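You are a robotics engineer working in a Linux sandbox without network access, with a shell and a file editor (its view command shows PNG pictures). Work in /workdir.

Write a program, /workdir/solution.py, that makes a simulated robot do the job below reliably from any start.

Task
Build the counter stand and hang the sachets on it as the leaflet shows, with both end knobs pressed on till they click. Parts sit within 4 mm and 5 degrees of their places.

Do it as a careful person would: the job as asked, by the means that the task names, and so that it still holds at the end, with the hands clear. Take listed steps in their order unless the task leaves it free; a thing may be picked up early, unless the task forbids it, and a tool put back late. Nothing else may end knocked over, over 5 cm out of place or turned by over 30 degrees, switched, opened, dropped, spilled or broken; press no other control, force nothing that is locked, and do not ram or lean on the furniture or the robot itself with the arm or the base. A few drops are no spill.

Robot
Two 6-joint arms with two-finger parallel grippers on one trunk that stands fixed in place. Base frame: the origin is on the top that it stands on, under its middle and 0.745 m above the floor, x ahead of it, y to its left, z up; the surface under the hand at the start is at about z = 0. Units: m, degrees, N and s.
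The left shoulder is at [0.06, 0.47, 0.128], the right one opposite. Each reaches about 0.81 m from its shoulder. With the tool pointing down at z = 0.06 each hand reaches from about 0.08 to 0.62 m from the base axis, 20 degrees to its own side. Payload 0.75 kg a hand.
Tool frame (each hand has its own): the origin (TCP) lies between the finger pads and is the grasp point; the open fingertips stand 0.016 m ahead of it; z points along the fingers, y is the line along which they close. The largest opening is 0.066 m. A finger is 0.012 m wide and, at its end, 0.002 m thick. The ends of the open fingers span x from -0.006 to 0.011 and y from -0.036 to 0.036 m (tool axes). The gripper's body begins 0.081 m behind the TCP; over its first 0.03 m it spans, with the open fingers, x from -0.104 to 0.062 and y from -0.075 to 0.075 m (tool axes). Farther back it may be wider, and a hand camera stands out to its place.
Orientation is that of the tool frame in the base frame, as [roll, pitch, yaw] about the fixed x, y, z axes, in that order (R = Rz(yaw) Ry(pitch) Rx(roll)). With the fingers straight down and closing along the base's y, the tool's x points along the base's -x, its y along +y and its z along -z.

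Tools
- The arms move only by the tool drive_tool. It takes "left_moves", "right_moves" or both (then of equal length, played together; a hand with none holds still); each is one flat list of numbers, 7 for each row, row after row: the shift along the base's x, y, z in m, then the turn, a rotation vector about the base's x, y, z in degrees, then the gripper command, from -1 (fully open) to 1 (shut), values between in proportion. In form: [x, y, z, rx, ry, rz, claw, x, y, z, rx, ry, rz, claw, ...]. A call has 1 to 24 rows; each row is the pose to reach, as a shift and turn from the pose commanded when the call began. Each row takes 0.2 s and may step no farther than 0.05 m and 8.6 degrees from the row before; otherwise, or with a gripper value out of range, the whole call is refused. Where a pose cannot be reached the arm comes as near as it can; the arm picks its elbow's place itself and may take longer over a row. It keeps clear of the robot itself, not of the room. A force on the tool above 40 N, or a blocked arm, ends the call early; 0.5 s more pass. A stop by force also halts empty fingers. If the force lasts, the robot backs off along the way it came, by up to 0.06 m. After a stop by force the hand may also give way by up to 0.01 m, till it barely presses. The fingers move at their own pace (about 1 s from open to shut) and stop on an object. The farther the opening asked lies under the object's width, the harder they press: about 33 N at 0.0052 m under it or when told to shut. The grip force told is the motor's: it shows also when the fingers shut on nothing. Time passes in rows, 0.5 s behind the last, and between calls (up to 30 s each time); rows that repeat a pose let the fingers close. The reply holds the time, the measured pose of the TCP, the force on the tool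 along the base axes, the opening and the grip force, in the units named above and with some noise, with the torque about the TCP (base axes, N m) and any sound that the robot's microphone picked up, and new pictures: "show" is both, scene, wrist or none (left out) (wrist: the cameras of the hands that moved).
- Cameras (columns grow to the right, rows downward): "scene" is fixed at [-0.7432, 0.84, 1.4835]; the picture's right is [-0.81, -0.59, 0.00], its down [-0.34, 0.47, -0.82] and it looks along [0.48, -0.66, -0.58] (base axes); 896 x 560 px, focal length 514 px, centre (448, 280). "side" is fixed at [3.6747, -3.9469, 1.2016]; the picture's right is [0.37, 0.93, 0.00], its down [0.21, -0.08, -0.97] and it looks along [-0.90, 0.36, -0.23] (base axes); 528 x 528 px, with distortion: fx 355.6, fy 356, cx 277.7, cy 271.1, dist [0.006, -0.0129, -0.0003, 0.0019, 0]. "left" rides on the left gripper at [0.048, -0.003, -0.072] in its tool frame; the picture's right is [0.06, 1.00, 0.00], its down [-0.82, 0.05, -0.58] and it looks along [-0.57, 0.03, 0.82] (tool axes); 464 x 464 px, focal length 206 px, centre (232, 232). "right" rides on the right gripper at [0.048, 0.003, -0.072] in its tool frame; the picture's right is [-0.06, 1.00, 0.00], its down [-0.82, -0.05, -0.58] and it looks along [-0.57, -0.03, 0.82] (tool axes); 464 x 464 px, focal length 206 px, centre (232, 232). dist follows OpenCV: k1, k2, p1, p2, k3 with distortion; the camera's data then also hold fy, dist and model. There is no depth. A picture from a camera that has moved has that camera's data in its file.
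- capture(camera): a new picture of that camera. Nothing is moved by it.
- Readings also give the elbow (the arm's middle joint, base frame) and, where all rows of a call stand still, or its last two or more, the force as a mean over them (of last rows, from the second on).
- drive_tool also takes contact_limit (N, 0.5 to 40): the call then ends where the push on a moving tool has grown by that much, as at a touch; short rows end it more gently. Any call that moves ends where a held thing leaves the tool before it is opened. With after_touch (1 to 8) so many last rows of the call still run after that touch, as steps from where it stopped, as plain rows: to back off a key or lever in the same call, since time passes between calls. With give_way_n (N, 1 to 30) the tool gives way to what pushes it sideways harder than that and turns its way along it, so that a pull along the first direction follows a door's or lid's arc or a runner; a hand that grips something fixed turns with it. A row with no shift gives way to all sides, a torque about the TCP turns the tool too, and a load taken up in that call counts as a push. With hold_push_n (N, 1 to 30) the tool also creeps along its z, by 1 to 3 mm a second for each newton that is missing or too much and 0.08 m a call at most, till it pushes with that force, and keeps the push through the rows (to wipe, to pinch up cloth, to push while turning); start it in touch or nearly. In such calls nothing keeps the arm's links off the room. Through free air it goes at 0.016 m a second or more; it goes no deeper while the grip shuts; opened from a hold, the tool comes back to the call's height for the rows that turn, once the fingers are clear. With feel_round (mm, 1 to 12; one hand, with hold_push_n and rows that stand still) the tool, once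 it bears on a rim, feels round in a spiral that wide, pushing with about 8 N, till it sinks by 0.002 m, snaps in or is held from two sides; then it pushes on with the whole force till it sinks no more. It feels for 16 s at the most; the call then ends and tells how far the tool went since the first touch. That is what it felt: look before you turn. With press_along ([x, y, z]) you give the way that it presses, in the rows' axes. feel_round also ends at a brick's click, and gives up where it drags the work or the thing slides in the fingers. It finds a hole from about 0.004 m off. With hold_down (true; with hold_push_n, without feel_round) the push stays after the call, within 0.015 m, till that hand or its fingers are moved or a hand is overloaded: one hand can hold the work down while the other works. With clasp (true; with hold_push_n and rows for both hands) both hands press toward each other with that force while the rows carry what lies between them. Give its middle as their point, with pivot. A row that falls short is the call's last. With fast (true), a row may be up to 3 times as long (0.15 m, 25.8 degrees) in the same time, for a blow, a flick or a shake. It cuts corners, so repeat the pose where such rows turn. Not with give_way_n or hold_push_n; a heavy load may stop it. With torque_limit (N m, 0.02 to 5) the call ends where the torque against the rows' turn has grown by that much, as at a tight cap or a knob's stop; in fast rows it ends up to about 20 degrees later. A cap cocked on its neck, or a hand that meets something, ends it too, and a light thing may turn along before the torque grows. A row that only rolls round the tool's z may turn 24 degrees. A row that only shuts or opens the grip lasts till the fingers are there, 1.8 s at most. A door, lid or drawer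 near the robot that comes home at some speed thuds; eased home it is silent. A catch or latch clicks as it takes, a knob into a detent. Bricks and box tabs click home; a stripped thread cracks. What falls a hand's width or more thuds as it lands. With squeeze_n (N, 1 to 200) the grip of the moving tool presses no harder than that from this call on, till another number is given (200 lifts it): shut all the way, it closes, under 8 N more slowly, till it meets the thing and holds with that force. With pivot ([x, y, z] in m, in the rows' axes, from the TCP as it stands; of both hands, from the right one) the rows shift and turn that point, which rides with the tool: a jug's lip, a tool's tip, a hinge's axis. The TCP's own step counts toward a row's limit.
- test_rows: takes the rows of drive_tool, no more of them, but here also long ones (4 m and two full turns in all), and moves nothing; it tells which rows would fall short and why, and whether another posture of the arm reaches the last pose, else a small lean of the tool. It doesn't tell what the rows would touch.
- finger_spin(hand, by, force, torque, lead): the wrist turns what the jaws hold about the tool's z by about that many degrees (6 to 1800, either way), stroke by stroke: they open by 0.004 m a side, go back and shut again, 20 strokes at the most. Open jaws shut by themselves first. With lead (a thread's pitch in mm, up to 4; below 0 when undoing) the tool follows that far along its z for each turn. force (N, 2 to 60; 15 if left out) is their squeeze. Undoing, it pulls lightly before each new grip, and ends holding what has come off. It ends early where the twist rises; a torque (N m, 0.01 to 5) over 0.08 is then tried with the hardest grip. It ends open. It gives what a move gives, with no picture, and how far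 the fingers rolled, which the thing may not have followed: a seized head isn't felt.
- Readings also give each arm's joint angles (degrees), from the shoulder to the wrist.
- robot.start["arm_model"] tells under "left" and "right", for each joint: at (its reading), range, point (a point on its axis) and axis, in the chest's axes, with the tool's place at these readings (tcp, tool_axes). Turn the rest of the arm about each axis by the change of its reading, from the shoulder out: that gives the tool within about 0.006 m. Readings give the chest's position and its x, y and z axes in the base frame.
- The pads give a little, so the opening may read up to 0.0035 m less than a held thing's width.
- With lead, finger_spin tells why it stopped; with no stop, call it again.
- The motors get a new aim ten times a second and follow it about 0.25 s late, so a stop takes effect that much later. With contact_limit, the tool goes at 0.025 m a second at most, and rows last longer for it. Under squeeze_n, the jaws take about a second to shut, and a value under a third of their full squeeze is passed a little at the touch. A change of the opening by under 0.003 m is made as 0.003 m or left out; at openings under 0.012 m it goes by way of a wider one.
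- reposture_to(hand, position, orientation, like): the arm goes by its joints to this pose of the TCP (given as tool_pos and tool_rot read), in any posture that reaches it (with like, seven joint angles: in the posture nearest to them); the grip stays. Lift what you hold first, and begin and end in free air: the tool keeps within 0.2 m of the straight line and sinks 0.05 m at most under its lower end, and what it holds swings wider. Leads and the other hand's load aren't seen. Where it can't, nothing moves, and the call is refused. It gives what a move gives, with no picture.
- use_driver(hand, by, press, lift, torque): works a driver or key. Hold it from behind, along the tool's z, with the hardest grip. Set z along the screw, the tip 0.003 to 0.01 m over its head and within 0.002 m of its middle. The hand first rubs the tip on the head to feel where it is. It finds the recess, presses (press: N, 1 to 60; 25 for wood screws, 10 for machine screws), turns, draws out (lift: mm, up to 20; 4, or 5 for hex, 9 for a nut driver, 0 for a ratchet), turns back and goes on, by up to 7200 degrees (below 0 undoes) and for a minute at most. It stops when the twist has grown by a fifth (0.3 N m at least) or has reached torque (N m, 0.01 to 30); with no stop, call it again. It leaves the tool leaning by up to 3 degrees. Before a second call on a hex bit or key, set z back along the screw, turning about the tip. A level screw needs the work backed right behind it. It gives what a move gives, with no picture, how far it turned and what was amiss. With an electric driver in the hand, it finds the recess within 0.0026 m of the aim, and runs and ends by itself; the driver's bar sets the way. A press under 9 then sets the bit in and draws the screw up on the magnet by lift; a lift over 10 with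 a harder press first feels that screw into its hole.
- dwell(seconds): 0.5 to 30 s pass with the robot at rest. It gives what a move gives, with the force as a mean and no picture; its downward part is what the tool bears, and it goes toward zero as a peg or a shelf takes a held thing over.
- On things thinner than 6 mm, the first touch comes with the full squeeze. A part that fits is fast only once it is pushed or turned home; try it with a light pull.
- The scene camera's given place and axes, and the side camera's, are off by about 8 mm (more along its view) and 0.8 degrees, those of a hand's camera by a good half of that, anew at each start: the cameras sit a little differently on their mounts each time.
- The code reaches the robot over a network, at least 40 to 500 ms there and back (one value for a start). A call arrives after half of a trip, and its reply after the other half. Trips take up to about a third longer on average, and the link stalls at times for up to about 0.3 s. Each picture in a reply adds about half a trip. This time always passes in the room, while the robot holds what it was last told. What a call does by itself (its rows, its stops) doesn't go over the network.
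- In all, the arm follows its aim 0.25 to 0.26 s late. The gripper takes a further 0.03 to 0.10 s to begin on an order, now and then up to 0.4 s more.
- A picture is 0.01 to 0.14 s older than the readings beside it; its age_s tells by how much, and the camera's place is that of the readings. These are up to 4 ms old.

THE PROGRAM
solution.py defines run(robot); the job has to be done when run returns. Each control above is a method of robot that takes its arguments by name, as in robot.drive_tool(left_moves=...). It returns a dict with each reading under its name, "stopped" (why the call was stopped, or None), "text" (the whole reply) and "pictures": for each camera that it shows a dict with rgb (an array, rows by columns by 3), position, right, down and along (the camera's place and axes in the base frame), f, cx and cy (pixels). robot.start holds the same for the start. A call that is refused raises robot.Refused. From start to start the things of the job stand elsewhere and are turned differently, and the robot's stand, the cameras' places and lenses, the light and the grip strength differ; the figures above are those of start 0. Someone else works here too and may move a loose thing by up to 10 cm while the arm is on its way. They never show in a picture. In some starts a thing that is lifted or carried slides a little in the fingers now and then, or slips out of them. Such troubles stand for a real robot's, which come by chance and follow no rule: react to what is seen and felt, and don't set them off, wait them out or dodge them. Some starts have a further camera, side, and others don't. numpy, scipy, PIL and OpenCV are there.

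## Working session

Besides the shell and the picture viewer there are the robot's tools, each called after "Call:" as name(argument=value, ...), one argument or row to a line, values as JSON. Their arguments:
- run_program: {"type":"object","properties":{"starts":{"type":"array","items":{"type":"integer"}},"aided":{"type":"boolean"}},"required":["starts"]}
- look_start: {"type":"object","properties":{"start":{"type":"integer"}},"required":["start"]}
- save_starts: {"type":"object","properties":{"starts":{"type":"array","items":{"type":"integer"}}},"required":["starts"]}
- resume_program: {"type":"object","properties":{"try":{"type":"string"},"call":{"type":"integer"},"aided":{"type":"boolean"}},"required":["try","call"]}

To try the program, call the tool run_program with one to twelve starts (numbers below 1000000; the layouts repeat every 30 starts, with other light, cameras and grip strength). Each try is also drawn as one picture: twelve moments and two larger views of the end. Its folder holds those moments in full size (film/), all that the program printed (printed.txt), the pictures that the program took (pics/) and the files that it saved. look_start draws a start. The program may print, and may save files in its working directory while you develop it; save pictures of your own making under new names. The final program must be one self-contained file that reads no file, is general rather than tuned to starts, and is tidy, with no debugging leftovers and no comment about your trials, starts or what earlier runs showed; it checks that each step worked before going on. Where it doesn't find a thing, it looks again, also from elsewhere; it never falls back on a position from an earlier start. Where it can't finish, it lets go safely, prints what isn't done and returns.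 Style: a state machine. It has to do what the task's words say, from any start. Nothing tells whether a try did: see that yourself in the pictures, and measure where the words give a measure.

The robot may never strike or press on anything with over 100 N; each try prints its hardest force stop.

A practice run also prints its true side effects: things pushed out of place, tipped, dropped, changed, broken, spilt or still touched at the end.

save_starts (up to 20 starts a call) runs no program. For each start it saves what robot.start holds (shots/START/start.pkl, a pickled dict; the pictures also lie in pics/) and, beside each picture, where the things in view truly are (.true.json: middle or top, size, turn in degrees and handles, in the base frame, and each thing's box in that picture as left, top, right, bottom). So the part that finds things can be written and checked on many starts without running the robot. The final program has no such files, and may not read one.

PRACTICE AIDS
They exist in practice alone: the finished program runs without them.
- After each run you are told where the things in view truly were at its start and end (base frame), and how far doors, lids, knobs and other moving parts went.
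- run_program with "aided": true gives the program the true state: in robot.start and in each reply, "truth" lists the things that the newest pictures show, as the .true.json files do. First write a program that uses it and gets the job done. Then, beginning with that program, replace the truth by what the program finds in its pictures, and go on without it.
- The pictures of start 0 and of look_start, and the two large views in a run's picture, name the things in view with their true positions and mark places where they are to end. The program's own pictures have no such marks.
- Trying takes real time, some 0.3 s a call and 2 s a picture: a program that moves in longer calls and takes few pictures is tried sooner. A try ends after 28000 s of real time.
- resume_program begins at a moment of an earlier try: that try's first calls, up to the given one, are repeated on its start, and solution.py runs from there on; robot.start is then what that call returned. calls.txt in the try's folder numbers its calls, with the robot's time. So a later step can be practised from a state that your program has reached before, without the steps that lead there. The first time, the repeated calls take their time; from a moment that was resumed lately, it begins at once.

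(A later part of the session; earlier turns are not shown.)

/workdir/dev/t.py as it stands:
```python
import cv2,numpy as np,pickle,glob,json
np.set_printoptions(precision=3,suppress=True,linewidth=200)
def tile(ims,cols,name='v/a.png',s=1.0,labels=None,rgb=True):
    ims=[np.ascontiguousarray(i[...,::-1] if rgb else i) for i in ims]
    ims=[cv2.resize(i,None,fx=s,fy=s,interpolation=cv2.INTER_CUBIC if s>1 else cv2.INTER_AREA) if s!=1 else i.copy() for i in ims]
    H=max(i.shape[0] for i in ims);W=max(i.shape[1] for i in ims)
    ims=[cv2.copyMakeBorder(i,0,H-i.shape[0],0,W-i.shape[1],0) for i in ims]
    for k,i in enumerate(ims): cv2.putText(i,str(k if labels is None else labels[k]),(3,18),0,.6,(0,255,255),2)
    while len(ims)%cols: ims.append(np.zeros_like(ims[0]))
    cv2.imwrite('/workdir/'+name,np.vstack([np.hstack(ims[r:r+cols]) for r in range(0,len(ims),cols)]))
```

```bash
cd /workdir; ls -la . src dev runs; cat src/10_geom.py
```

```text
.:
total 48
drwxr-xr-x  9 agent agent 4096 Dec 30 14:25 .
drwxr-xr-x 22 root  root  4096 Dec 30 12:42 ..
drwxr-xr-x  2 agent agent 4096 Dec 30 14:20 dev
drwxr-xr-x  2 agent agent 4096 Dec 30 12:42 pics
drwxr-xr-x  9 agent agent 4096 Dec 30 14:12 runs
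drwxr-xr-x 42 agent agent 4096 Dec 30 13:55 shots
-rw-r--r--  1 agent agent 7548 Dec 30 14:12 solution.py
drwxr-xr-x  2 agent agent 4096 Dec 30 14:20 src
drwxr-xr-x  3 agent agent 4096 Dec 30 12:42 start0
drwxr-xr-x  2 agent agent 4096 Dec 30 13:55 v

dev:
total 36
drwxr-xr-x 2 agent agent 4096 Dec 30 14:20 .
drwxr-xr-x 9 agent agent 4096 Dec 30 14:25 ..
-rw-r--r-- 1 agent agent 3945 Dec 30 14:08 ex.py
-rw-r--r-- 1 agent agent 3572 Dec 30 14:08 fit.py
-rw-r--r-- 1 agent agent  954 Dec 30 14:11 fr.py
-rw-r--r-- 1 agent agent 5003 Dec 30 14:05 sfm.py
-rw-r--r-- 1 agent agent  783 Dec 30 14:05 t.py
-rw-r--r-- 1 agent agent 2161 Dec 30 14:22 u.py

runs:
total 36
drwxr-xr-x 9 agent agent 4096 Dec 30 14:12 .
drwxr-xr-x 9 agent agent 4096 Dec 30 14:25 ..
drwxr-xr-x 3 agent agent 4096 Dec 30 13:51 002_start1
drwxr-xr-x 4 agent agent 4096 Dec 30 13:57 004_start17
drwxr-xr-x 4 agent agent 4096 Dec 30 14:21 005_start17
drwxr-xr-x 4 agent agent 4096 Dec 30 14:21 005_start21
drwxr-xr-x 4 agent agent 4096 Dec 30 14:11 006_start1
drwxr-xr-x 4 agent agent 4096 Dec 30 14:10 006_start17
drwxr-xr-x 4 agent agent 4096 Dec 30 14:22 007_start17

src:
total 28
drwxr-xr-x 2 agent agent  4096 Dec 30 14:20 .
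drwxr-xr-x 9 agent agent  4096 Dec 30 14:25 ..
-rw-r--r-- 1 agent agent  6471 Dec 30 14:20 10_geom.py
-rw-r--r-- 1 agent agent 10695 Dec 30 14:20 20_calib.py
import itertools
import math
from collections import namedtuple

import cv2
import numpy as np
from scipy import ndimage, sparse
from scipy.sparse.csgraph import connected_components
from scipy.spatial.transform import Rotation

cv2.setNumThreads(1)

# ----------------------------------------------------------------------------
# Geometry.  Poses are 4 x 4 matrices; lengths are metres, angles radians.
# ----------------------------------------------------------------------------
MM = 1e-3
DEG = math.pi / 180
EX, EY, EZ = np.eye(3)


def unit(v):
    v = np.asarray(v, float)
    return v / np.maximum(np.linalg.norm(v, axis=-1, keepdims=True), 1e-12)


def norm(v):
    return np.linalg.norm(v, axis=-1)


def skew(v):
    s = np.zeros(v.shape[:-1] + (3, 3))
    s[..., 0, 1], s[..., 0, 2], s[..., 1, 2] = -v[..., 2], v[..., 1], -v[..., 0]
    return s - s.swapaxes(-1, -2)


def rot(rotvec):
    return cv2.Rodrigues(np.asarray(rotvec, float).reshape(3, 1))[0]


def rotvec(R):
    return Rotation.from_matrix(R).as_rotvec()


def axis_rot(axis, angle):
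    """Turn(s) about the coordinate axis 0, 1 or 2."""
    c, s = np.cos(angle), np.sin(angle)
    i, j = (axis + 1) % 3, (axis + 2) % 3
    R = np.zeros(np.shape(angle) + (3, 3))
    R[..., axis, axis] = 1
    R[..., i, i], R[..., j, j], R[..., j, i], R[..., i, j] = c, c, s, -s
    return R


def pose(p=(0, 0, 0), R=np.eye(3)):
    p, R = np.asarray(p, float), np.asarray(R, float)
    T = np.zeros(np.broadcast_shapes(p.shape[:-1], R.shape[:-2]) + (4, 4))
    T[..., :3, :3], T[..., :3, 3], T[..., 3, 3] = R, p, 1
    return T


def flat_pose(x, y, z, yaw):
    return pose((x, y, z), axis_rot(2, yaw))


def inv(T):
    Rt = T[..., :3, :3].swapaxes(-1, -2)
    return pose(-(Rt @ T[..., :3, 3:])[..., 0], Rt)


def apply(T, points):
    return np.asarray(points, float) @ T[:3, :3].T + T[:3, 3]


def shifted(T, d):
    T = T.copy()
    T[..., :3, 3] += d
    return T


def turned(T, R, about):
    """T turned by R (base axes) about a point."""
    return pose(about - R @ about, R) @ T


def blend(A, B, s):
    turn = rotvec(B[:3, :3] @ A[:3, :3].T)
    return pose(A[:3, 3] + s * (B[:3, 3] - A[:3, 3]), rot(s * turn) @ A[:3, :3])


def gap(A, B):
    """Distance and angle between two poses."""
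    cos = (np.sum(A[:3, :3] * B[:3, :3]) - 1) / 2
    return norm(A[:3, 3] - B[:3, 3]), math.acos(np.clip(cos, -1, 1))


def angle(u, v):
    return math.acos(np.clip(unit(u) @ unit(v), -1, 1))


def wrap(a):
    return (a + math.pi) % (2 * math.pi) - math.pi


def yaw_of(v):
    return math.atan2(v[1], v[0])


def frame(z, x):
    """Axes with the given z and with x as near as can be to the given x."""
    z = unit(z)
    x = unit(np.asarray(x, float) - z * (z @ x))
    return np.column_stack([x, np.cross(z, x), z])


def swing(u, v):
    """The smallest turn that takes direction u to direction v."""
    return rot(unit(np.cross(u, v)) * angle(u, v))


def hand_axes(yaw, lean=0.0, roll=0.0):
    """Fingers down, leaning toward `yaw`; unrolled, the camera looks that way too."""
    return axis_rot(2, yaw) @ axis_rot(1, math.pi - lean) @ axis_rot(2, roll)


# ----------------------------------------------------------------------------
# Arm kinematics.  Joints: waist, shoulder, elbow, forearm, wrist, tool roll.
# ----------------------------------------------------------------------------
HANDS = ("left", "right")
SHOULDER = {"left": np.array([0.06, 0.47, 0.128]), "right": np.array([0.06, -0.47, 0.128])}
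JOINT_SIGN = {"left": np.array([-1, 1, 1, -1, 1, -1]), "right": np.ones(6)}
UPPER_ARM = np.array([0.05955, 0.0, 0.3])
FOREARM, HAND_LENGTH = 0.3, 0.1997
TOOL_AXES = np.array([[0, 0, 1.0], [0, 1, 0], [-1, 0, 0]])
JOINT_LOW = np.array([-170, -98, 14, -165, -100, -170]) * DEG
JOINT_HIGH = np.array([170, 66, 168, 165, 122, 170]) * DEG


def chain(hand, q):
    """Elbow, wrist, joint axes and tool pose; q may be a stack of joint vectors."""
    A0 = axis_rot(2, q[..., 0])
    elbow = SHOULDER[hand] + A0 @ axis_rot(1, q[..., 1]) @ UPPER_ARM
    A2 = A0 @ axis_rot(1, q[..., 1] + q[..., 2] - math.pi / 2)
    wrist = elbow + A2[..., 0] * FOREARM
    A4 = A2 @ axis_rot(0, q[..., 3]) @ axis_rot(1, q[..., 4])
    axes = np.stack([A0[..., 2], A0[..., 1], A0[..., 1], A2[..., 0], A4[..., 1], A4[..., 0]], -2)
    tool = pose(wrist + A4[..., 0] * HAND_LENGTH, A4 @ axis_rot(0, q[..., 5]) @ TOOL_AXES)
    return elbow, wrist, axes, tool


def fk(hand, q):
    return chain(hand, q)[3]


def ik(hand, T):
    """Joints for tool pose(s), elbow up and wrist bent down; NaN out of reach."""
    w = T[..., :3, 3] - T[..., :3, 2] * HAND_LENGTH - SHOULDER[hand]
    r, d, a = np.hypot(w[..., 0], w[..., 1]), norm(w), norm(UPPER_ARM)
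    cos = (a * a + d * d - FOREARM ** 2) / (2 * a * d)
    rise = np.arctan2(w[..., 2], r) + np.arccos(np.where(np.abs(cos) <= 1, cos, np.nan))
    q0 = np.arctan2(w[..., 1], w[..., 0])
    q1 = math.pi / 2 - rise - math.atan2(UPPER_ARM[0], UPPER_ARM[2])
    slope = np.arctan2(w[..., 2] - a * np.sin(rise), r - a * np.cos(rise))
    M = (axis_rot(2, q0) @ axis_rot(1, -slope)).swapaxes(-1, -2) @ T[..., :3, :3] @ TOOL_AXES.T
    return np.stack([q0, q1, math.pi / 2 - q1 - slope,
                     np.arctan2(M[..., 1, 0], -M[..., 2, 0]),
                     np.arccos(np.clip(M[..., 0, 0], -1, 1)),
                     np.arctan2(M[..., 0, 1], M[..., 0, 2])], -1)


def joint_points(hand, elbow, wrist):
    return np.array([SHOULDER[hand], SHOULDER[hand], elbow, elbow, wrist, wrist])


def gravity_torque(hand, q, load=0.0):
    """What the arm's weight and a load at the TCP (kg) put on each joint."""
    elbow, wrist, axes, tool = chain(hand, q)
    points = joint_points(hand, elbow, wrist)
    masses = [(1, 0.8, 0.4 * points[1] + 0.6 * elbow), (2, 0.6, 0.55 * elbow + 0.45 * wrist),
              (5, 0.75, apply(tool, (-0.012, 0, -0.125))), (5, load, tool[:3, 3])]
    torque = np.zeros(6)
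    for last, kg, at in masses:
        lever = at - points[:last + 1]
        torque[:last + 1] += 9.8 * kg * (axes[:last + 1, 1] * lever[:, 0] - axes[:last + 1, 0] * lever[:, 1])
    return torque


def read_tool(reply, hand):
    R = Rotation.from_euler("xyz", reply[hand + "_tool_rot"], degrees=True).as_matrix()
    return pose(reply[hand + "_tool_pos"], R)


def read_camera(picture):
    axes = np.array([picture["right"], picture["down"], picture["along"]], float).T
    return pose(picture["position"], Rotation.from_matrix(axes).as_matrix())
```

```bash
cd /workdir; cat src/20_calib.py; cat dev/u.py; cat dev/ex.py; cat solution.py
```

```text
# ----------------------------------------------------------------------------
# Calibration.  The readings are off by joint offsets, a tilt of each arm's
# base and the camera's seat; a bundle adjustment on the hand pictures finds them.
# ----------------------------------------------------------------------------
class ArmModel:
    """Turns read poses into true ones and back."""
    OFFSET, TILT, SHIFT, CAM_SHIFT, CAM_TURN, FLEX = (
        slice(0, 6), slice(6, 8), slice(8, 11), slice(11, 14), slice(14, 17), slice(17, 20))
    SIGMA = np.r_[[2 * DEG] * 6, [0.5 * DEG] * 2, [0.7 * MM] * 3, [4 * MM] * 3, [0.3 * DEG] * 3,
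                  [0.05 * DEG, 0.1 * DEG, 0.2 * DEG]]

    def __init__(self, hand, nominal_mount):
        self.hand = hand
        self.nominal_mount = nominal_mount
        self.params = np.zeros(len(self.SIGMA))

    def base(self, params):
        R = rot([*params[self.TILT], 0])
        return shifted(turned(np.eye(4), R, SHOULDER[self.hand]), params[self.SHIFT])

    def mount(self, params=None):
        params = self.params if params is None else params
        return pose(self.nominal_mount[:3, 3] + params[self.CAM_SHIFT],
                    rot(params[self.CAM_TURN]) @ self.nominal_mount[:3, :3])

    def offsets(self, q, params):
        flex = np.zeros(6)
        flex[[1, 2, 4]] = params[self.FLEX]
        return params[self.OFFSET] + flex * gravity_torque(self.hand, q)

    def tool(self, q, params=None):
        """True tool pose at read joints q."""
        params = self.params if params is None else params
        return self.base(params) @ fk(self.hand, q + self.offsets(q, params))

    def rough_joints(self, T):
        """Read joints for true tool pose(s), leaving out the flex."""
        return ik(self.hand, inv(self.base(self.params)) @ T) - self.params[self.OFFSET]

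    def joints(self, T):
        q = self.rough_joints(T)
        return q + self.params[self.OFFSET] - self.offsets(q, self.params)


class View:
    """One picture from a hand camera with the arm's state when it was taken."""

    def __init__(self, model, picture, width):
        self.model, self.hand, self.width = model, model.hand, width
        self.rgb = np.ascontiguousarray(picture["rgb"])
        self.f = float(picture["f"])
        self.centre = np.array([picture["cx"], picture["cy"]]) - 0.5
        self.read = read_camera(picture)
        self.cache = {}
        self.place()

    def place(self):
        self.q = ik(self.hand, self.read @ inv(self.model.nominal_mount))
        self.tool = self.model.tool(self.q)
        self.set_camera(self.tool @ self.model.mount())

    def set_camera(self, T):
        self.T, self.eye, self.R = T, T[:3, 3], T[:3, :3]

    def project(self, points):
        """Pixels and depths of base-frame points."""
        c = (points - self.eye) @ self.R
        return c[..., :2] / np.maximum(c[..., 2:], 5 * MM) * self.f + self.centre, c[..., 2]

    def rays(self, pixels):
        n = (np.asarray(pixels, float) - self.centre) / self.f
        return unit(np.concatenate([n, np.ones(n.shape[:-1] + (1,))], -1) @ self.R.T)

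    def on_plane(self, pixels, z):
        d = self.rays(pixels)
        return self.eye + d * ((z - self.eye[2]) / np.minimum(d[..., 2], -1e-3))[..., None]

    def inside(self, pixels, depth, border=2):
        h, w = self.rgb.shape[:2]
        u, v = pixels[..., 0], pixels[..., 1]
        return (depth > 0.01) & (u >= border) & (v >= border) & (u <= w - 1 - border) & (v <= h - 1 - border)


def steady_dark(views):
    """Per pixel, how bright it gets over the views: only the fingers stay dark."""
    return np.percentile([v.rgb.max(2) for v in views], 80, axis=0).astype(np.float32)


def feature_tracks(views):
    """SIFT tracks as (view index, track index, pixel) per observation."""
    sift = cv2.SIFT_create(900, contrastThreshold=0.012, enable_precise_upscale=True)
    fingers = {h: cv2.dilate((steady_dark([v for v in views if v.hand == h]) < 75).astype(np.uint8),
                             np.ones((9, 9), np.uint8)) for h in HANDS}
    pixels, descriptors, rays = [], [], []
    for view in views:
        keys, d = sift.detectAndCompute(cv2.cvtColor(view.rgb, cv2.COLOR_RGB2GRAY), 1 - fingers[view.hand])
        pixels.append(np.array([k.pt for k in keys]))
        descriptors.append(np.sqrt(d / d.sum(1, keepdims=True)))
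        rays.append(view.rays(pixels[-1]))
    first = np.cumsum([0] + [len(p) for p in pixels])
    links = []
    for a, b in itertools.combinations(range(len(views)), 2):
        A, B = views[a], views[b]
        if A.R[:, 2] @ B.R[:, 2] < 0.35:
            continue
        alike = descriptors[a] @ descriptors[b].T
        i, j = np.arange(len(alike)), alike.argmax(1)
        best, mutual = alike[i, j], alike.max(0)[j] == alike[i, j]
        alike[i, j] = 0
        off_plane = np.abs(np.sum(np.cross(rays[a], rays[b][j]) * unit(A.eye - B.eye), 1))
        keep = mutual & (1 - best < 0.64 * (1 - alike.max(1))) & (off_plane < 0.2)
        i, j = i[keep], j[keep]
        if len(i) < 14:
            continue
        _, inliers = cv2.findEssentialMat((pixels[a][i] - A.centre) / A.f, (pixels[b][j] - B.centre) / B.f,
                                          np.eye(3), cv2.USAC_FAST, 0.99, 1.0 / A.f)
        if inliers is not None and inliers.sum() >= 12:
            keep = inliers.ravel() > 0
            links.append(np.column_stack([i[keep] + first[a], j[keep] + first[b]]))
    links = np.vstack(links)
    graph = sparse.coo_matrix((np.ones(len(links)), links.T), (first[-1], first[-1]))
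    track = connected_components(graph, directed=False)[1]
    owner = np.repeat(np.arange(len(views)), np.diff(first))
    length = np.bincount(track)
    distinct = np.bincount(np.unique(track * len(views) + owner) // len(views))
    keep = ((length >= 3) & (length == distinct))[track]
    return owner[keep], np.unique(track[keep], return_inverse=True)[1], np.vstack(pixels)[keep]


def camera_jacobian(view):
    """How the view's camera shifts and turns with each parameter of its arm."""
    model, columns = view.model, []
    T0 = model.tool(view.q) @ model.mount()
    for step in np.eye(len(model.params)) * 1e-5:
        T = model.tool(view.q, model.params + step) @ model.mount(model.params + step)
        turn = T[:3, :3] @ T0[:3, :3].T
        columns.append(np.r_[T[:3, 3] - T0[:3, 3], turn[2, 1], turn[0, 2], turn[1, 0]] / 1e-5)
    return np.array(columns).T


class Bundle:
    """Fits both arm models to the feature tracks of a set of views."""
    VIEW_SIGMA = np.r_[[0.15 * MM] * 3, [0.02 * DEG] * 3]
    PIXEL_SIGMA = 0.5

    def __init__(self, models, views):
        self.models, self.views = models, views
        self.owner, self.track, self.pixels = feature_tracks(views)
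        self.count = self.track.max() + 1
        some = np.zeros(self.count, int)
        some[self.track] = np.arange(len(self.track))
        self.origin = np.array([views[k].eye for k in self.owner[some]])
        self.bearing = np.array([views[self.owner[i]].rays(self.pixels[i]) for i in some])
        self.nearness = np.full(self.count, 2.0)
        self.noise = np.zeros((len(views), 6))
        self.error = np.zeros(len(self.track))

    def points(self):
        return self.origin + self.bearing / self.nearness[:, None]

    def step(self, scale, extra=None):
        """One robust Gauss-Newton step; `extra` adds (Hessian, gradient) on the arm parameters."""
        views, k, t, n, m = self.views, self.owner, self.track, self.count, len(self.views)
        eye = np.array([v.eye for v in views]) + self.noise[:, :3]
        Rt = np.array([rot(e[3:]) @ v.R for v, e in zip(views, self.noise)])[k].swapaxes(1, 2)
        f, centre = np.array([v.f for v in views])[k, None], np.array([v.centre for v in views])[k]
        u1 = unit(np.cross(self.bearing, (0.3, 0.5, 0.8)))
        u2 = np.cross(self.bearing, u1)
        world = self.bearing[t] + self.nearness[t, None] * (self.origin[t] - eye[k])
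        c = (Rt @ world[..., None])[..., 0]
        z = np.maximum(c[:, 2:], 0.05)
        miss = c[:, :2] / z * f + centre - self.pixels
        self.error = norm(miss)
        weight = 1 / np.sqrt(1 + (self.error[:, None] / scale) ** 2) / self.PIXEL_SIGMA
        J = np.concatenate([np.broadcast_to(np.eye(2), (len(k), 2, 2)), -(c[:, :2] / z)[..., None]], 2)
        J = J @ Rt * (f / z * weight)[..., None]
        miss = (miss * weight)[..., None]
        Jc = np.concatenate([-J * self.nearness[t, None, None], J @ skew(world)], 2)
        Jp = J @ np.stack([u1[t], u2[t], self.origin[t] - eye[k]], 2)

        def summed(index, size, values):
            total = np.zeros((size,) + values.shape[1:])
            np.add.at(total, index, values)
            return total

        def diagonal(blocks):
            return sparse.bsr_matrix((blocks, np.arange(len(blocks)), np.arange(len(blocks) + 1))).tocsr()

        JcT, JpT = Jc.swapaxes(1, 2), Jp.swapaxes(1, 2)
        point_inverse = diagonal(np.linalg.inv(summed(t, n, JpT @ Jp) + np.diag([1, 1, 0.3])))
        point_gradient = summed(t, n, JpT @ miss).ravel()
        rows, columns = np.broadcast_arrays(6 * k[:, None, None] + np.arange(6)[:, None],
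                                            3 * t[:, None, None] + np.arange(3))
        mixed = sparse.csr_matrix(((JcT @ Jp).ravel(), (rows.ravel(), columns.ravel())), (6 * m, 3 * n))
        S = (diagonal(summed(k, m, JcT @ Jc)) - mixed @ point_inverse @ mixed.T).toarray()
        g = summed(k, m, JcT @ miss).ravel() - mixed @ (point_inverse @ point_gradient)

        size = len(ArmModel.SIGMA)
        A = np.hstack([np.zeros((6 * m, 2 * size)), np.eye(6 * m)])
        for i, view in enumerate(views):
            at = HANDS.index(view.hand) * size
            A[6 * i:6 * i + 6, at:at + size] = camera_jacobian(view)
        prior = np.r_[ArmModel.SIGMA, ArmModel.SIGMA, np.tile(self.VIEW_SIGMA, m)] ** -2.0
        now = np.r_[self.models["left"].params, self.models["right"].params, self.noise.ravel()]
        H, g = A.T @ S @ A + np.diag(prior), A.T @ g + prior * now
        if extra is not None:
            H[:2 * size, :2 * size] += extra[0]
            g[:2 * size] += extra[1]
        change = -np.linalg.solve(H, g)
        moved = -(point_inverse @ (point_gradient + mixed.T @ (A @ change))).reshape(n, 3)
        for i, hand in enumerate(HANDS):
            self.models[hand].params += change[i * size:(i + 1) * size]
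        self.noise += change[2 * size:].reshape(m, 6)
        self.bearing = unit(self.bearing + u1 * moved[:, :1] + u2 * moved[:, 1:2])
        self.nearness = np.clip(self.nearness + moved[:, 2], 0.05, 15)
        for view in views:
            view.place()


import os
os.environ['OPENBLAS_NUM_THREADS']='1'
exec(open('/workdir/dev/t.py').read())
for _f in sorted(glob.glob('/workdir/src/[1-8]*.py')): exec(compile(open(_f).read(),_f,'exec'))
import time,sys
def load_views(run,models=None):
    L=pickle.load(open(f'/workdir/runs/{run}/log.pkl','rb'))
    P=[(i,h,r) for i,(n,k,r) in enumerate(L) for h in HANDS if h in r.get('pictures',{}) and h+'_width' in r]
    if models is None:
        models={}
        for h in HANDS:
            M=np.array([inv(read_tool(r,h))@read_camera(r['pictures'][h]) for i,g,r in P if g==h])
            models[h]=ArmModel(h,pose(M[:,:3,3].mean(0),Rotation.from_matrix(M[:,:3,:3]).mean().as_matrix()))
    V=[]
    for i,h,r in P: V.append(View(models[h],r['pictures'][h],r[h+'_width'])); V[-1].i=i
    return models,V
def showp(models):
    for h,m in models.items():
        p=m.params; print(h[0],'off',np.round(p[:6]/DEG,2),'tilt',np.round(p[6:8]/DEG,2),'sh',np.round(p[8:11]/MM,1),'cam',np.round(p[11:14]/MM,1),np.round(p[14:17]/DEG,2),'flex',np.round(p[17:]/DEG,2))
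def ortho(v,O,U,W,ur,wr,s=5,grid=10):
    "image of the plane O+u*U+w*W (mm ranges), s px/mm, w upward"
    u=np.arange(ur[0]*s,ur[1]*s)/s; w=np.arange(wr[1]*s,wr[0]*s,-1)/s
    P=np.array(O)+u[None,:,None]*MM*np.array(U)+w[:,None,None]*MM*np.array(W)
    px,_=v.project(P); im=cv2.remap(v.rgb,px[...,0].astype('f4'),px[...,1].astype('f4'),cv2.INTER_CUBIC); o=im.copy()
    for a in range(-300,300,grid):
        if ur[0]<=a<ur[1]: x=int((a-ur[0])*s); cv2.line(o,(x,0),(x,9999),(0,255,255),1); cv2.putText(im,str(a),(x-6,im.shape[0]-3),0,.38,(0,0,255),1)
        if wr[0]<=a<wr[1]: y=int((wr[1]-a)*s); cv2.line(o,(0,y),(9999,y),(0,255,255),1); cv2.putText(im,str(a),(0,y+4),0,.38,(0,0,255),1)
    return cv2.addWeighted(im,.75,o,.25,0)
def tri(obs):
    A=np.zeros((3,3));b=np.zeros(3)
    for v,p in obs: d=v.rays(p); M=np.eye(3)-np.outer(d,d); A+=M;b+=M@v.eye
    X=np.linalg.solve(A,b); return X
def load_cal(run,cal=None):
    C=pickle.load(open(f'/workdir/runs/{cal or run}/cal.pkl','rb')); models={h:ArmModel(h,C[h][0]) for h in C}
    for h in C: models[h].params=C[h][1]
    return load_views(run,models)
import numpy as np, pickle, time
from scipy.spatial.transform import Rotation as Rot
LOG=[]
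def pose(r,h):
    return np.array(r[h+'_tool_pos']), Rot.from_euler('xyz',r[h+'_tool_rot'],degrees=True).as_matrix()
DOWN=np.diag([-1.,1,-1])
def ori(yaw=0,pitch=0,roll=0):
    "yaw about z; pitch>0 leans the fingers forward; roll about the tool z"
    return Rot.from_euler('z',yaw,degrees=True).as_matrix()@Rot.from_euler('y',-pitch,degrees=True).as_matrix()@DOWN@Rot.from_euler('z',roll,degrees=True).as_matrix()
class X:
    def __init__(s,robot):
        s.robot=robot; s.r=robot.start; s.g={'left':-1,'right':-1}; s.log('start',{},s.r)
    def log(s,name,kw,r):
        LOG.append((name,kw,r))
    def call(s,name,**kw):
        t=time.time()
        r=getattr(s.robot,name)(**kw)
        if name!='test_rows':
            s.r={**s.r,**r}
        s.log(name,kw,r); s.dt=time.time()-t
        return r
    def go(s,h,p=None,R=None,g=None,hold=1,step=0.04,**kw):
        p0,R0=pose(s.r,h)
        dp=np.zeros(3) if p is None else np.array(p)-p0
        rv=np.zeros(3) if R is None else Rot.from_matrix(R@R0.T).as_rotvec(degrees=True)
        return s.rel(h,dp,rv,g,hold,step,**kw)
    def rel(s,h,dp,rv=(0,0,0),g=None,hold=1,step=0.04,**kw):
        dp=np.array(dp,float);rv=np.array(rv,float)
        if g is not None: s.g[h]=g
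        n=max(1,int(np.ceil(max(np.linalg.norm(dp)/step,np.linalg.norm(rv)/8))))
        if n+hold>24:
            s.rel(h,dp/2,rv/2,None,0,step); return s.rel(h,dp/2,rv/2,None,hold,step,**kw)
        rows=[]
        for i in list(range(1,n+1))+[n]*hold: rows+=list(dp*i/n)+list(rv*i/n)+[s.g[h]]
        return s.call('drive_tool',**{h+'_moves':[float(x) for x in rows]},**kw)
    def save(s):
        pickle.dump(LOG,open('log.pkl','wb'))
SH={'left':np.array([.06,.47,.128]),'right':np.array([.06,-.47,.128])}
SG={'left':np.array([-1,1,1,-1,1,-1.]),'right':np.ones(6)}
def rx(a): c,s=np.cos(a),np.sin(a); return np.array([[1,0,0],[0,c,-s],[0,s,c]])
def ry(a): c,s=np.cos(a),np.sin(a); return np.array([[c,0,s],[0,1,0],[-s,0,c]])
def rz(a): c,s=np.cos(a),np.sin(a); return np.array([[c,-s,0],[s,c,0],[0,0,1]])
TT=np.array([[0,0,1.],[0,1,0],[-1,0,0]])
LT=0.1997
def getq(r,h): return np.radians(np.array(r[h+'_joint angles'])[[0,1,3,4,5,6]])*SG[h]
def fk(h,q):
    A=rz(q[0])@ry(q[1]); p=SH[h]+A@[.05955,0,.3]
    A=A@ry(q[2]-np.pi/2); p=p+A[:,0]*.3
    A=A@rx(q[3])@ry(q[4])@rx(q[5])
    return p+A[:,0]*LT, A@TT
def ik(h,p,R):
    w=p-R[:,2]*LT-SH[h]; q0=np.arctan2(w[1],w[0]); r=np.hypot(w[0],w[1]); d=np.hypot(r,w[2]); a=np.hypot(.05955,.3)
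    if d>a+.3-1e-4: return None
    el=np.arctan2(w[2],r)+np.arccos((a*a+d*d-.09)/(2*a*d))
    q1=np.pi/2-el-np.arctan2(.05955,.3)
    fe=np.arctan2(w[2]-a*np.sin(el),r-a*np.cos(el)); q2=np.pi/2-q1-fe
    M=(rz(q0)@ry(-fe)).T@R@TT.T
    q4=np.arccos(np.clip(M[0,0],-1,1)); q3=np.arctan2(M[1,0],-M[2,0]); q5=np.arctan2(M[0,1],M[0,2])
    return np.array([q0,q1,q2,q3,q4,q5])
def ok(q):
    if q is None: return False
    d=np.degrees(q); return -95<d[1]<62 and 20<d[2]<165 and abs(d[3])<100 and 20<d[4]<120 and abs(d[5])<165
def both(x,tg,hold=1,**kw):
    D={}
    for h,(p,R) in tg.items():
        q0=getq(x.r,h); q1=ik(h,np.array(p),R); D[h]=(q0,q1)
    n=int(np.ceil(max(np.abs(b-a).max() for a,b in D.values())/np.radians(4)))+1
    while True:
        P={h:[fk(h,a+(b-a)*i/n) for i in range(n+1)] for h,(a,b) in D.items()}
        if all(np.linalg.norm(u[0]-v[0])<.045 and Rot.from_matrix(u[1]@v[1].T).magnitude()<np.radians(8) for L in P.values() for u,v in zip(L,L[1:])): break
        n+=1
    idx=list(range(1,n+1))+[n]*hold; last=0
    while idx:
        part,idx=idx[:22],idx[22:]; m={}
        for h,L in P.items():
            m[h+'_moves']=[float(v) for i in part for v in [*(L[i][0]-L[last][0]),*Rot.from_matrix(L[i][1]@L[last][1].T).as_rotvec(degrees=True),x.g[h]]]
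        last=part[-1]
        r=x.call('drive_tool',**m,**({} if idx else kw))
    return r
import numpy as np, pickle, time
from scipy.spatial.transform import Rotation as Rot
LOG=[]
def pose(r,h):
    return np.array(r[h+'_tool_pos']), Rot.from_euler('xyz',r[h+'_tool_rot'],degrees=True).as_matrix()
DOWN=np.diag([-1.,1,-1])
def ori(yaw=0,pitch=0,roll=0):
    "yaw about z; pitch>0 leans the fingers forward; roll about the tool z"
    return Rot.from_euler('z',yaw,degrees=True).as_matrix()@Rot.from_euler('y',-pitch,degrees=True).as_matrix()@DOWN@Rot.from_euler('z',roll,degrees=True).as_matrix()
class X:
    def __init__(s,robot):
        s.robot=robot; s.r=robot.start; s.g={'left':-1,'right':-1}; s.log('start',{},s.r)
    def log(s,name,kw,r):
        LOG.append((name,kw,r))
    def call(s,name,**kw):
        t=time.time()
        r=getattr(s.robot,name)(**kw)
        if name!='test_rows':
            s.r={**s.r,**r}
        s.log(name,kw,r); s.dt=time.time()-t
        return r
    def go(s,h,p=None,R=None,g=None,hold=1,step=0.04,**kw):
        p0,R0=pose(s.r,h)
        dp=np.zeros(3) if p is None else np.array(p)-p0
        rv=np.zeros(3) if R is None else Rot.from_matrix(R@R0.T).as_rotvec(degrees=True)
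        return s.rel(h,dp,rv,g,hold,step,**kw)
    def rel(s,h,dp,rv=(0,0,0),g=None,hold=1,step=0.04,**kw):
        dp=np.array(dp,float);rv=np.array(rv,float)
        if g is not None: s.g[h]=g
        n=max(1,int(np.ceil(max(np.linalg.norm(dp)/step,np.linalg.norm(rv)/8))))
        if n+hold>24:
            s.rel(h,dp/2,rv/2,None,0,step); return s.rel(h,dp/2,rv/2,None,hold,step,**kw)
        rows=[]
        for i in list(range(1,n+1))+[n]*hold: rows+=list(dp*i/n)+list(rv*i/n)+[s.g[h]]
        return s.call('drive_tool',**{h+'_moves':[float(x) for x in rows]},**kw)
    def save(s):
        pickle.dump(LOG,open('log.pkl','wb'))
SH={'left':np.array([.06,.47,.128]),'right':np.array([.06,-.47,.128])}
SG={'left':np.array([-1,1,1,-1,1,-1.]),'right':np.ones(6)}
def rx(a): c,s=np.cos(a),np.sin(a); return np.array([[1,0,0],[0,c,-s],[0,s,c]])
def ry(a): c,s=np.cos(a),np.sin(a); return np.array([[c,0,s],[0,1,0],[-s,0,c]])
def rz(a): c,s=np.cos(a),np.sin(a); return np.array([[c,-s,0],[s,c,0],[0,0,1]])
TT=np.array([[0,0,1.],[0,1,0],[-1,0,0]])
LT=0.1997
def getq(r,h): return np.radians(np.array(r[h+'_joint angles'])[[0,1,3,4,5,6]])*SG[h]
def fk(h,q):
    A=rz(q[0])@ry(q[1]); p=SH[h]+A@[.05955,0,.3]
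    A=A@ry(q[2]-np.pi/2); p=p+A[:,0]*.3
    A=A@rx(q[3])@ry(q[4])@rx(q[5])
    return p+A[:,0]*LT, A@TT
def ik(h,p,R):
    w=p-R[:,2]*LT-SH[h]; q0=np.arctan2(w[1],w[0]); r=np.hypot(w[0],w[1]); d=np.hypot(r,w[2]); a=np.hypot(.05955,.3)
    if d>a+.3-1e-4: return None
    el=np.arctan2(w[2],r)+np.arccos((a*a+d*d-.09)/(2*a*d))
    q1=np.pi/2-el-np.arctan2(.05955,.3)
    fe=np.arctan2(w[2]-a*np.sin(el),r-a*np.cos(el)); q2=np.pi/2-q1-fe
    M=(rz(q0)@ry(-fe)).T@R@TT.T
    q4=np.arccos(np.clip(M[0,0],-1,1)); q3=np.arctan2(M[1,0],-M[2,0]); q5=np.arctan2(M[0,1],M[0,2])
    return np.array([q0,q1,q2,q3,q4,q5])
def ok(q):
    if q is None: return False
    d=np.degrees(q); return -95<d[1]<62 and 20<d[2]<165 and abs(d[3])<100 and 20<d[4]<120 and abs(d[5])<165
def both(x,tg,hold=1,**kw):
    D={}
    for h,(p,R) in tg.items():
        q0=getq(x.r,h); q1=ik(h,np.array(p),R); D[h]=(q0,q1)
    n=int(np.ceil(max(np.abs(b-a).max() for a,b in D.values())/np.radians(4)))+1
    while True:
        P={h:[fk(h,a+(b-a)*i/n) for i in range(n+1)] for h,(a,b) in D.items()}
        if all(np.linalg.norm(u[0]-v[0])<.045 and Rot.from_matrix(u[1]@v[1].T).magnitude()<np.radians(8) for L in P.values() for u,v in zip(L,L[1:])): break
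        n+=1
    idx=list(range(1,n+1))+[n]*hold; last=0
    while idx:
        part,idx=idx[:22],idx[22:]; m={}
        for h,L in P.items():
            m[h+'_moves']=[float(v) for i in part for v in [*(L[i][0]-L[last][0]),*Rot.from_matrix(L[i][1]@L[last][1].T).as_rotvec(degrees=True),x.g[h]]]
        last=part[-1]
        r=x.call('drive_tool',**m,**({} if idx else kw))
    return r
def chain(h,q):
    A0=rz(q[0]); A1=A0@ry(q[1]); e=SH[h]+A1@[.05955,0,.3]; A2=A1@ry(q[2]-np.pi/2); w=e+A2[:,0]*.3; A3=A2@rx(q[3]); A4=A3@ry(q[4]); A5=A4@rx(q[5])
    return np.array([SH[h],SH[h],e,e,w,w]),np.array([[0,0,1],A0[:,1],A0[:,1],A2[:,0],A3[:,1],A4[:,0]]),w+A5[:,0]*LT,A5@TT
def grav(h,q):
    o,a,t,R=chain(h,q)
    ms=[(1,.8,o[1]+(o[2]-o[1])*.6),(2,.6,o[2]+(o[4]-o[2])*.45),(5,.75,t+R@[-.012,0,-.125])]
    return np.array([sum(np.cross(c-o[j],[0,0,-9.8*m])@a[j] for k,m,c in ms if k>=j) for j in range(6)])
KS=np.radians([0,.19,.15,.3,.3,.3]); FR=np.radians([.25,.55,.55,.3,.3,.35])
def run(robot):
    x=X(robot); C={}
    def rep(h,p,R):
        C[h]=ik(h,np.array(p),R); return x.call('reposture_to',hand=h,position=list(p),orientation=[float(a) for a in Rot.from_matrix(R).as_euler('xyz',degrees=True)])
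    def play(Q,**kw):
        m={}
        for h,L in Q.items():
            p0,R0=fk(h,C[h]); m[h+'_moves']=[float(v) for q in L for p,R in [fk(h,q)] for v in [*(p-p0),*Rot.from_matrix(R@R0.T).as_rotvec(degrees=True),-1]]; C[h]=L[-1]
        return x.call('drive_tool',**m,**kw)
    home={'left':(np.array((.3,.17,.23)),ori(-30,10)),'right':(np.array((.28,-.3,.21)),ori(20,30))}
    for h in SH: rep(h,*home[h])
    rng=np.random.default_rng(0); res={}
    for it in range(12):
      for var in range(5):
        Q={};T={}
        for h in SH:
            p=home[h][0]+rng.normal(0,.008,3); R=Rot.from_rotvec(rng.normal(0,1,3),degrees=True).as_matrix()@home[h][1]
            qt=ik(h,p,R); q0=ik(h,*pose(x.r,h)); c=qt-KS*grav(h,qt); s=np.sign(qt-q0); T[h]=(p,qt)
            mid=(C[h]+c)/2
            seq={0:[0,0],1:[1,1,1,1,0],2:[1.5,-1.3,1.1,-.9,.7,-.5,.3,0],3:[1.3,1.3,-1.1,-1.1,.9,.9,-.7,-.7,.5,.5,0],4:[2.5,-2.5,2.2,-2,1.7,-1.4,1,-.5,0]}[var]
            Q[h]=[mid]+[c+s*FR*k for k in seq]
        play(Q)
        for h in SH:
            p,R=pose(x.r,h); res.setdefault((var,h),[]).append(np.r_[(p-T[h][0])*1000,np.degrees(ik(h,p,R)-T[h][1])])
    np.set_printoptions(precision=2,suppress=True,linewidth=200)
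    for k,v in sorted(res.items()): print(k,'mean',np.mean(v,0),'std',np.std(v,0))
    def cam(h,target,dist,yaw,elev,row=-20):
        "camera at dist from target, looking along yaw, elev degrees down; target row degrees above the picture's middle"
        d=rz(np.radians(yaw))@ry(np.radians(elev))[:,0]; R=ori(yaw,90-elev-35-row); p=np.array(target)-d*dist-R@[.0475,0,-.072]
        q=ik(h,p,R)
        print(h,target,p,None if q is None else np.degrees(q))
        if q is None: return
        up=lambda p,R:(np.array([p[0],p[1],max(p[2],.2)]),R)
        for tg in (up(*pose(x.r,h)),up(p,R),(p+[0,0,.007],R)):
            if ik(h,*tg) is not None: both(x,{h:tg})
        x.call('dwell',seconds=.5); x.call('drive_tool',**{h+'_moves':[0,0,0,0,0,0,-1]},show='wrist')
    both(x,{'left':((.3,.42,.28),ori(0))})
    for a in [((.17,-.112,.015),.17,40,80),((.17,-.112,.015),.15,130,55),((.17,-.112,.015),.13,70,50),((.42,-.115,.02),.13,10,60),((.42,-.115,.02),.13,80,45),((.42,0,.012),.2,60,75),
              ((.4,-.28,.015),.17,80,55),((.42,-.37,.015),.15,-40,75),((.42,-.31,.015),.2,0,85),((.42,-.22,.015),.16,20,75),((.32,-.33,.02),.15,-30,70),((.49,-.31,.04),.17,0,50),((.261,-.22,.12),.13,60,35),((.331,-.274,.08),.14,-10,45)]: cam('right',*a)
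    both(x,{'right':((.3,-.3,.28),ori(0))})
    for a in [((.17,.33,.01),.13,-90,60),((.17,.33,.01),.13,-130,45),((.41,.38,.015),.13,-80,45),((.41,.33,.015),.14,0,75),((.42,.11,.02),.13,-60,50),((.56,.28,.05),.14,0,45),((.56,.3,.05),.15,-15,40)]: cam('left',*a)
    both(x,{'left':((.3,.2,.25),ori(0))})
    x.save()
```

```bash
cd /workdir; cat dev/t.py; ls shots/0 shots/0/pics; cat shots/0/pics/000_scene.true.json | head -c 2500; ls start0/pics
```

```text
import cv2,numpy as np,pickle,glob,json
np.set_printoptions(precision=3,suppress=True,linewidth=200)
def tile(ims,cols,name='v/a.png',s=1.0,labels=None,rgb=True):
    ims=[np.ascontiguousarray(i[...,::-1] if rgb else i) for i in ims]
    ims=[cv2.resize(i,None,fx=s,fy=s,interpolation=cv2.INTER_CUBIC if s>1 else cv2.INTER_AREA) if s!=1 else i.copy() for i in ims]
    H=max(i.shape[0] for i in ims);W=max(i.shape[1] for i in ims)
    ims=[cv2.copyMakeBorder(i,0,H-i.shape[0],0,W-i.shape[1],0) for i in ims]
    for k,i in enumerate(ims): cv2.putText(i,str(k if labels is None else labels[k]),(3,18),0,.6,(0,255,255),2)
    while len(ims)%cols: ims.append(np.zeros_like(ims[0]))
    cv2.imwrite('/workdir/'+name,np.vstack([np.hstack(ims[r:r+cols]) for r in range(0,len(ims),cols)]))
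shots/0:
pics
start.pkl

shots/0/pics:
000_left.json
000_left.png
000_left.true.json
000_right.json
000_right.png
000_right.true.json
000_scene.json
000_scene.png
000_scene.true.json
000_side.json
000_side.png
000_side.true.json
{"time_s": 0.0, "things": [{"name": "stand foot", "centre": [0.278, -0.026, 0.016], "size": [0.26, 0.12, 0.032], "yaw": 11.0, "tilt": 0, "foot_top_z": [0.0, 0.032], "box": [323, 375, 399, 421]}, {"name": "post", "centre": [0.183, 0.182, 0.076], "size": [0.03, 0.03, 0.136], "yaw": 104.0, "tilt": 0, "foot_top_z": [0.008, 0.144], "box": [330, 421, 343, 452]}, {"name": "post", "centre": [0.191, -0.273, 0.076], "size": [0.03, 0.03, 0.136], "yaw": -69.0, "tilt": 0, "foot_top_z": [0.008, 0.144], "box": [415, 342, 424, 366]}, {"name": "peg rail", "centre": [0.371, 0.25, 0.015], "size": [0.26, 0.077, 0.013], "yaw": -90.0, "tilt": 0, "foot_top_z": [0.008, 0.021], "box": [247, 404, 314, 460]}, {"name": "hazelnut sachet", "centre": [0.281, 0.214, 0.053], "size": [0.048, 0.02, 0.09], "yaw": -90.0, "tilt": 0, "foot_top_z": [0.008, 0.098], "box": [301, 419, 317, 446]}, {"name": "pistachio sachet", "centre": [0.164, -0.225, 0.05], "size": [0.048, 0.02, 0.09], "yaw": -8.0, "tilt": 16, "foot_top_z": [0.0, 0.1], "box": [411, 359, 425, 381]}, {"name": "chickpea sachet", "centre": [0.249, 0.355, 0.053], "size": [0.048, 0.02, 0.09], "yaw": 115.0, "tilt": 0, "foot_top_z": [0.008, 0.098], "box": [280, 452, 290, 479]}, {"name": "raisin sachet", "centre": [0.21, -0.184, 0.011], "size": [0.048, 0.02, 0.09], "yaw": -113.0, "tilt": 96, "foot_top_z": [-0.008, 0.029], "box": [391, 367, 413, 390]}, {"name": "post", "centre": [0.25, 0.156, 0.076], "size": [0.03, 0.03, 0.136], "yaw": 87.0, "tilt": 0, "foot_top_z": [0.008, 0.144], "box": [322, 407, 333, 437]}, {"name": "post", "centre":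 [0.19, -0.358, 0.076], "size": [0.03, 0.03, 0.136], "yaw": 8.0, "tilt": 0, "foot_top_z": [0.008, 0.144], "box": [429, 330, 437, 358]}, {"name": "peg rail", "centre": [0.37, -0.36, 0.015], "size": [0.26, 0.077, 0.013], "yaw": -90.0, "tilt": 0, "foot_top_z": [0.008, 0.021], "box": [372, 316, 418, 354]}, {"name": "raisin sachet", "centre": [0.281, 0.286, 0.053], "size": [0.048, 0.02, 0.09], "yaw": -90.0, "tilt": 0, "foot_top_z": [0.008, 0.098], "box": [284, 434, 301, 461]}, {"name": "chickpea sachet", "centre": [0.281, -0.396, 0.053], "size": [0.048, 0.02, 0.09], "yaw": -90.0, "tilt": 0, "foot_top_z": [0.008, 0.098], "box": [417, 322, 426, 344]}, {"name": "pistachio sachet", "centre": [0.28, -0.274, 0.053], "size": [0.048, 0.02, 0.09], "yaw": 86.0, "tilt": 0, "foot_top_z": [0.008, 0.098], "box": [397, 339, 408, 362]}, {"name": "hazelnut sachet", "centre": [0.186, 0.042, 0.014], "size": [0.048, 0.02, 0.09], "yaw000_left.json
000_left.png
000_right.json
000_right.png
000_scene.json
000_scene.png
000_side.json
000_side.png
```

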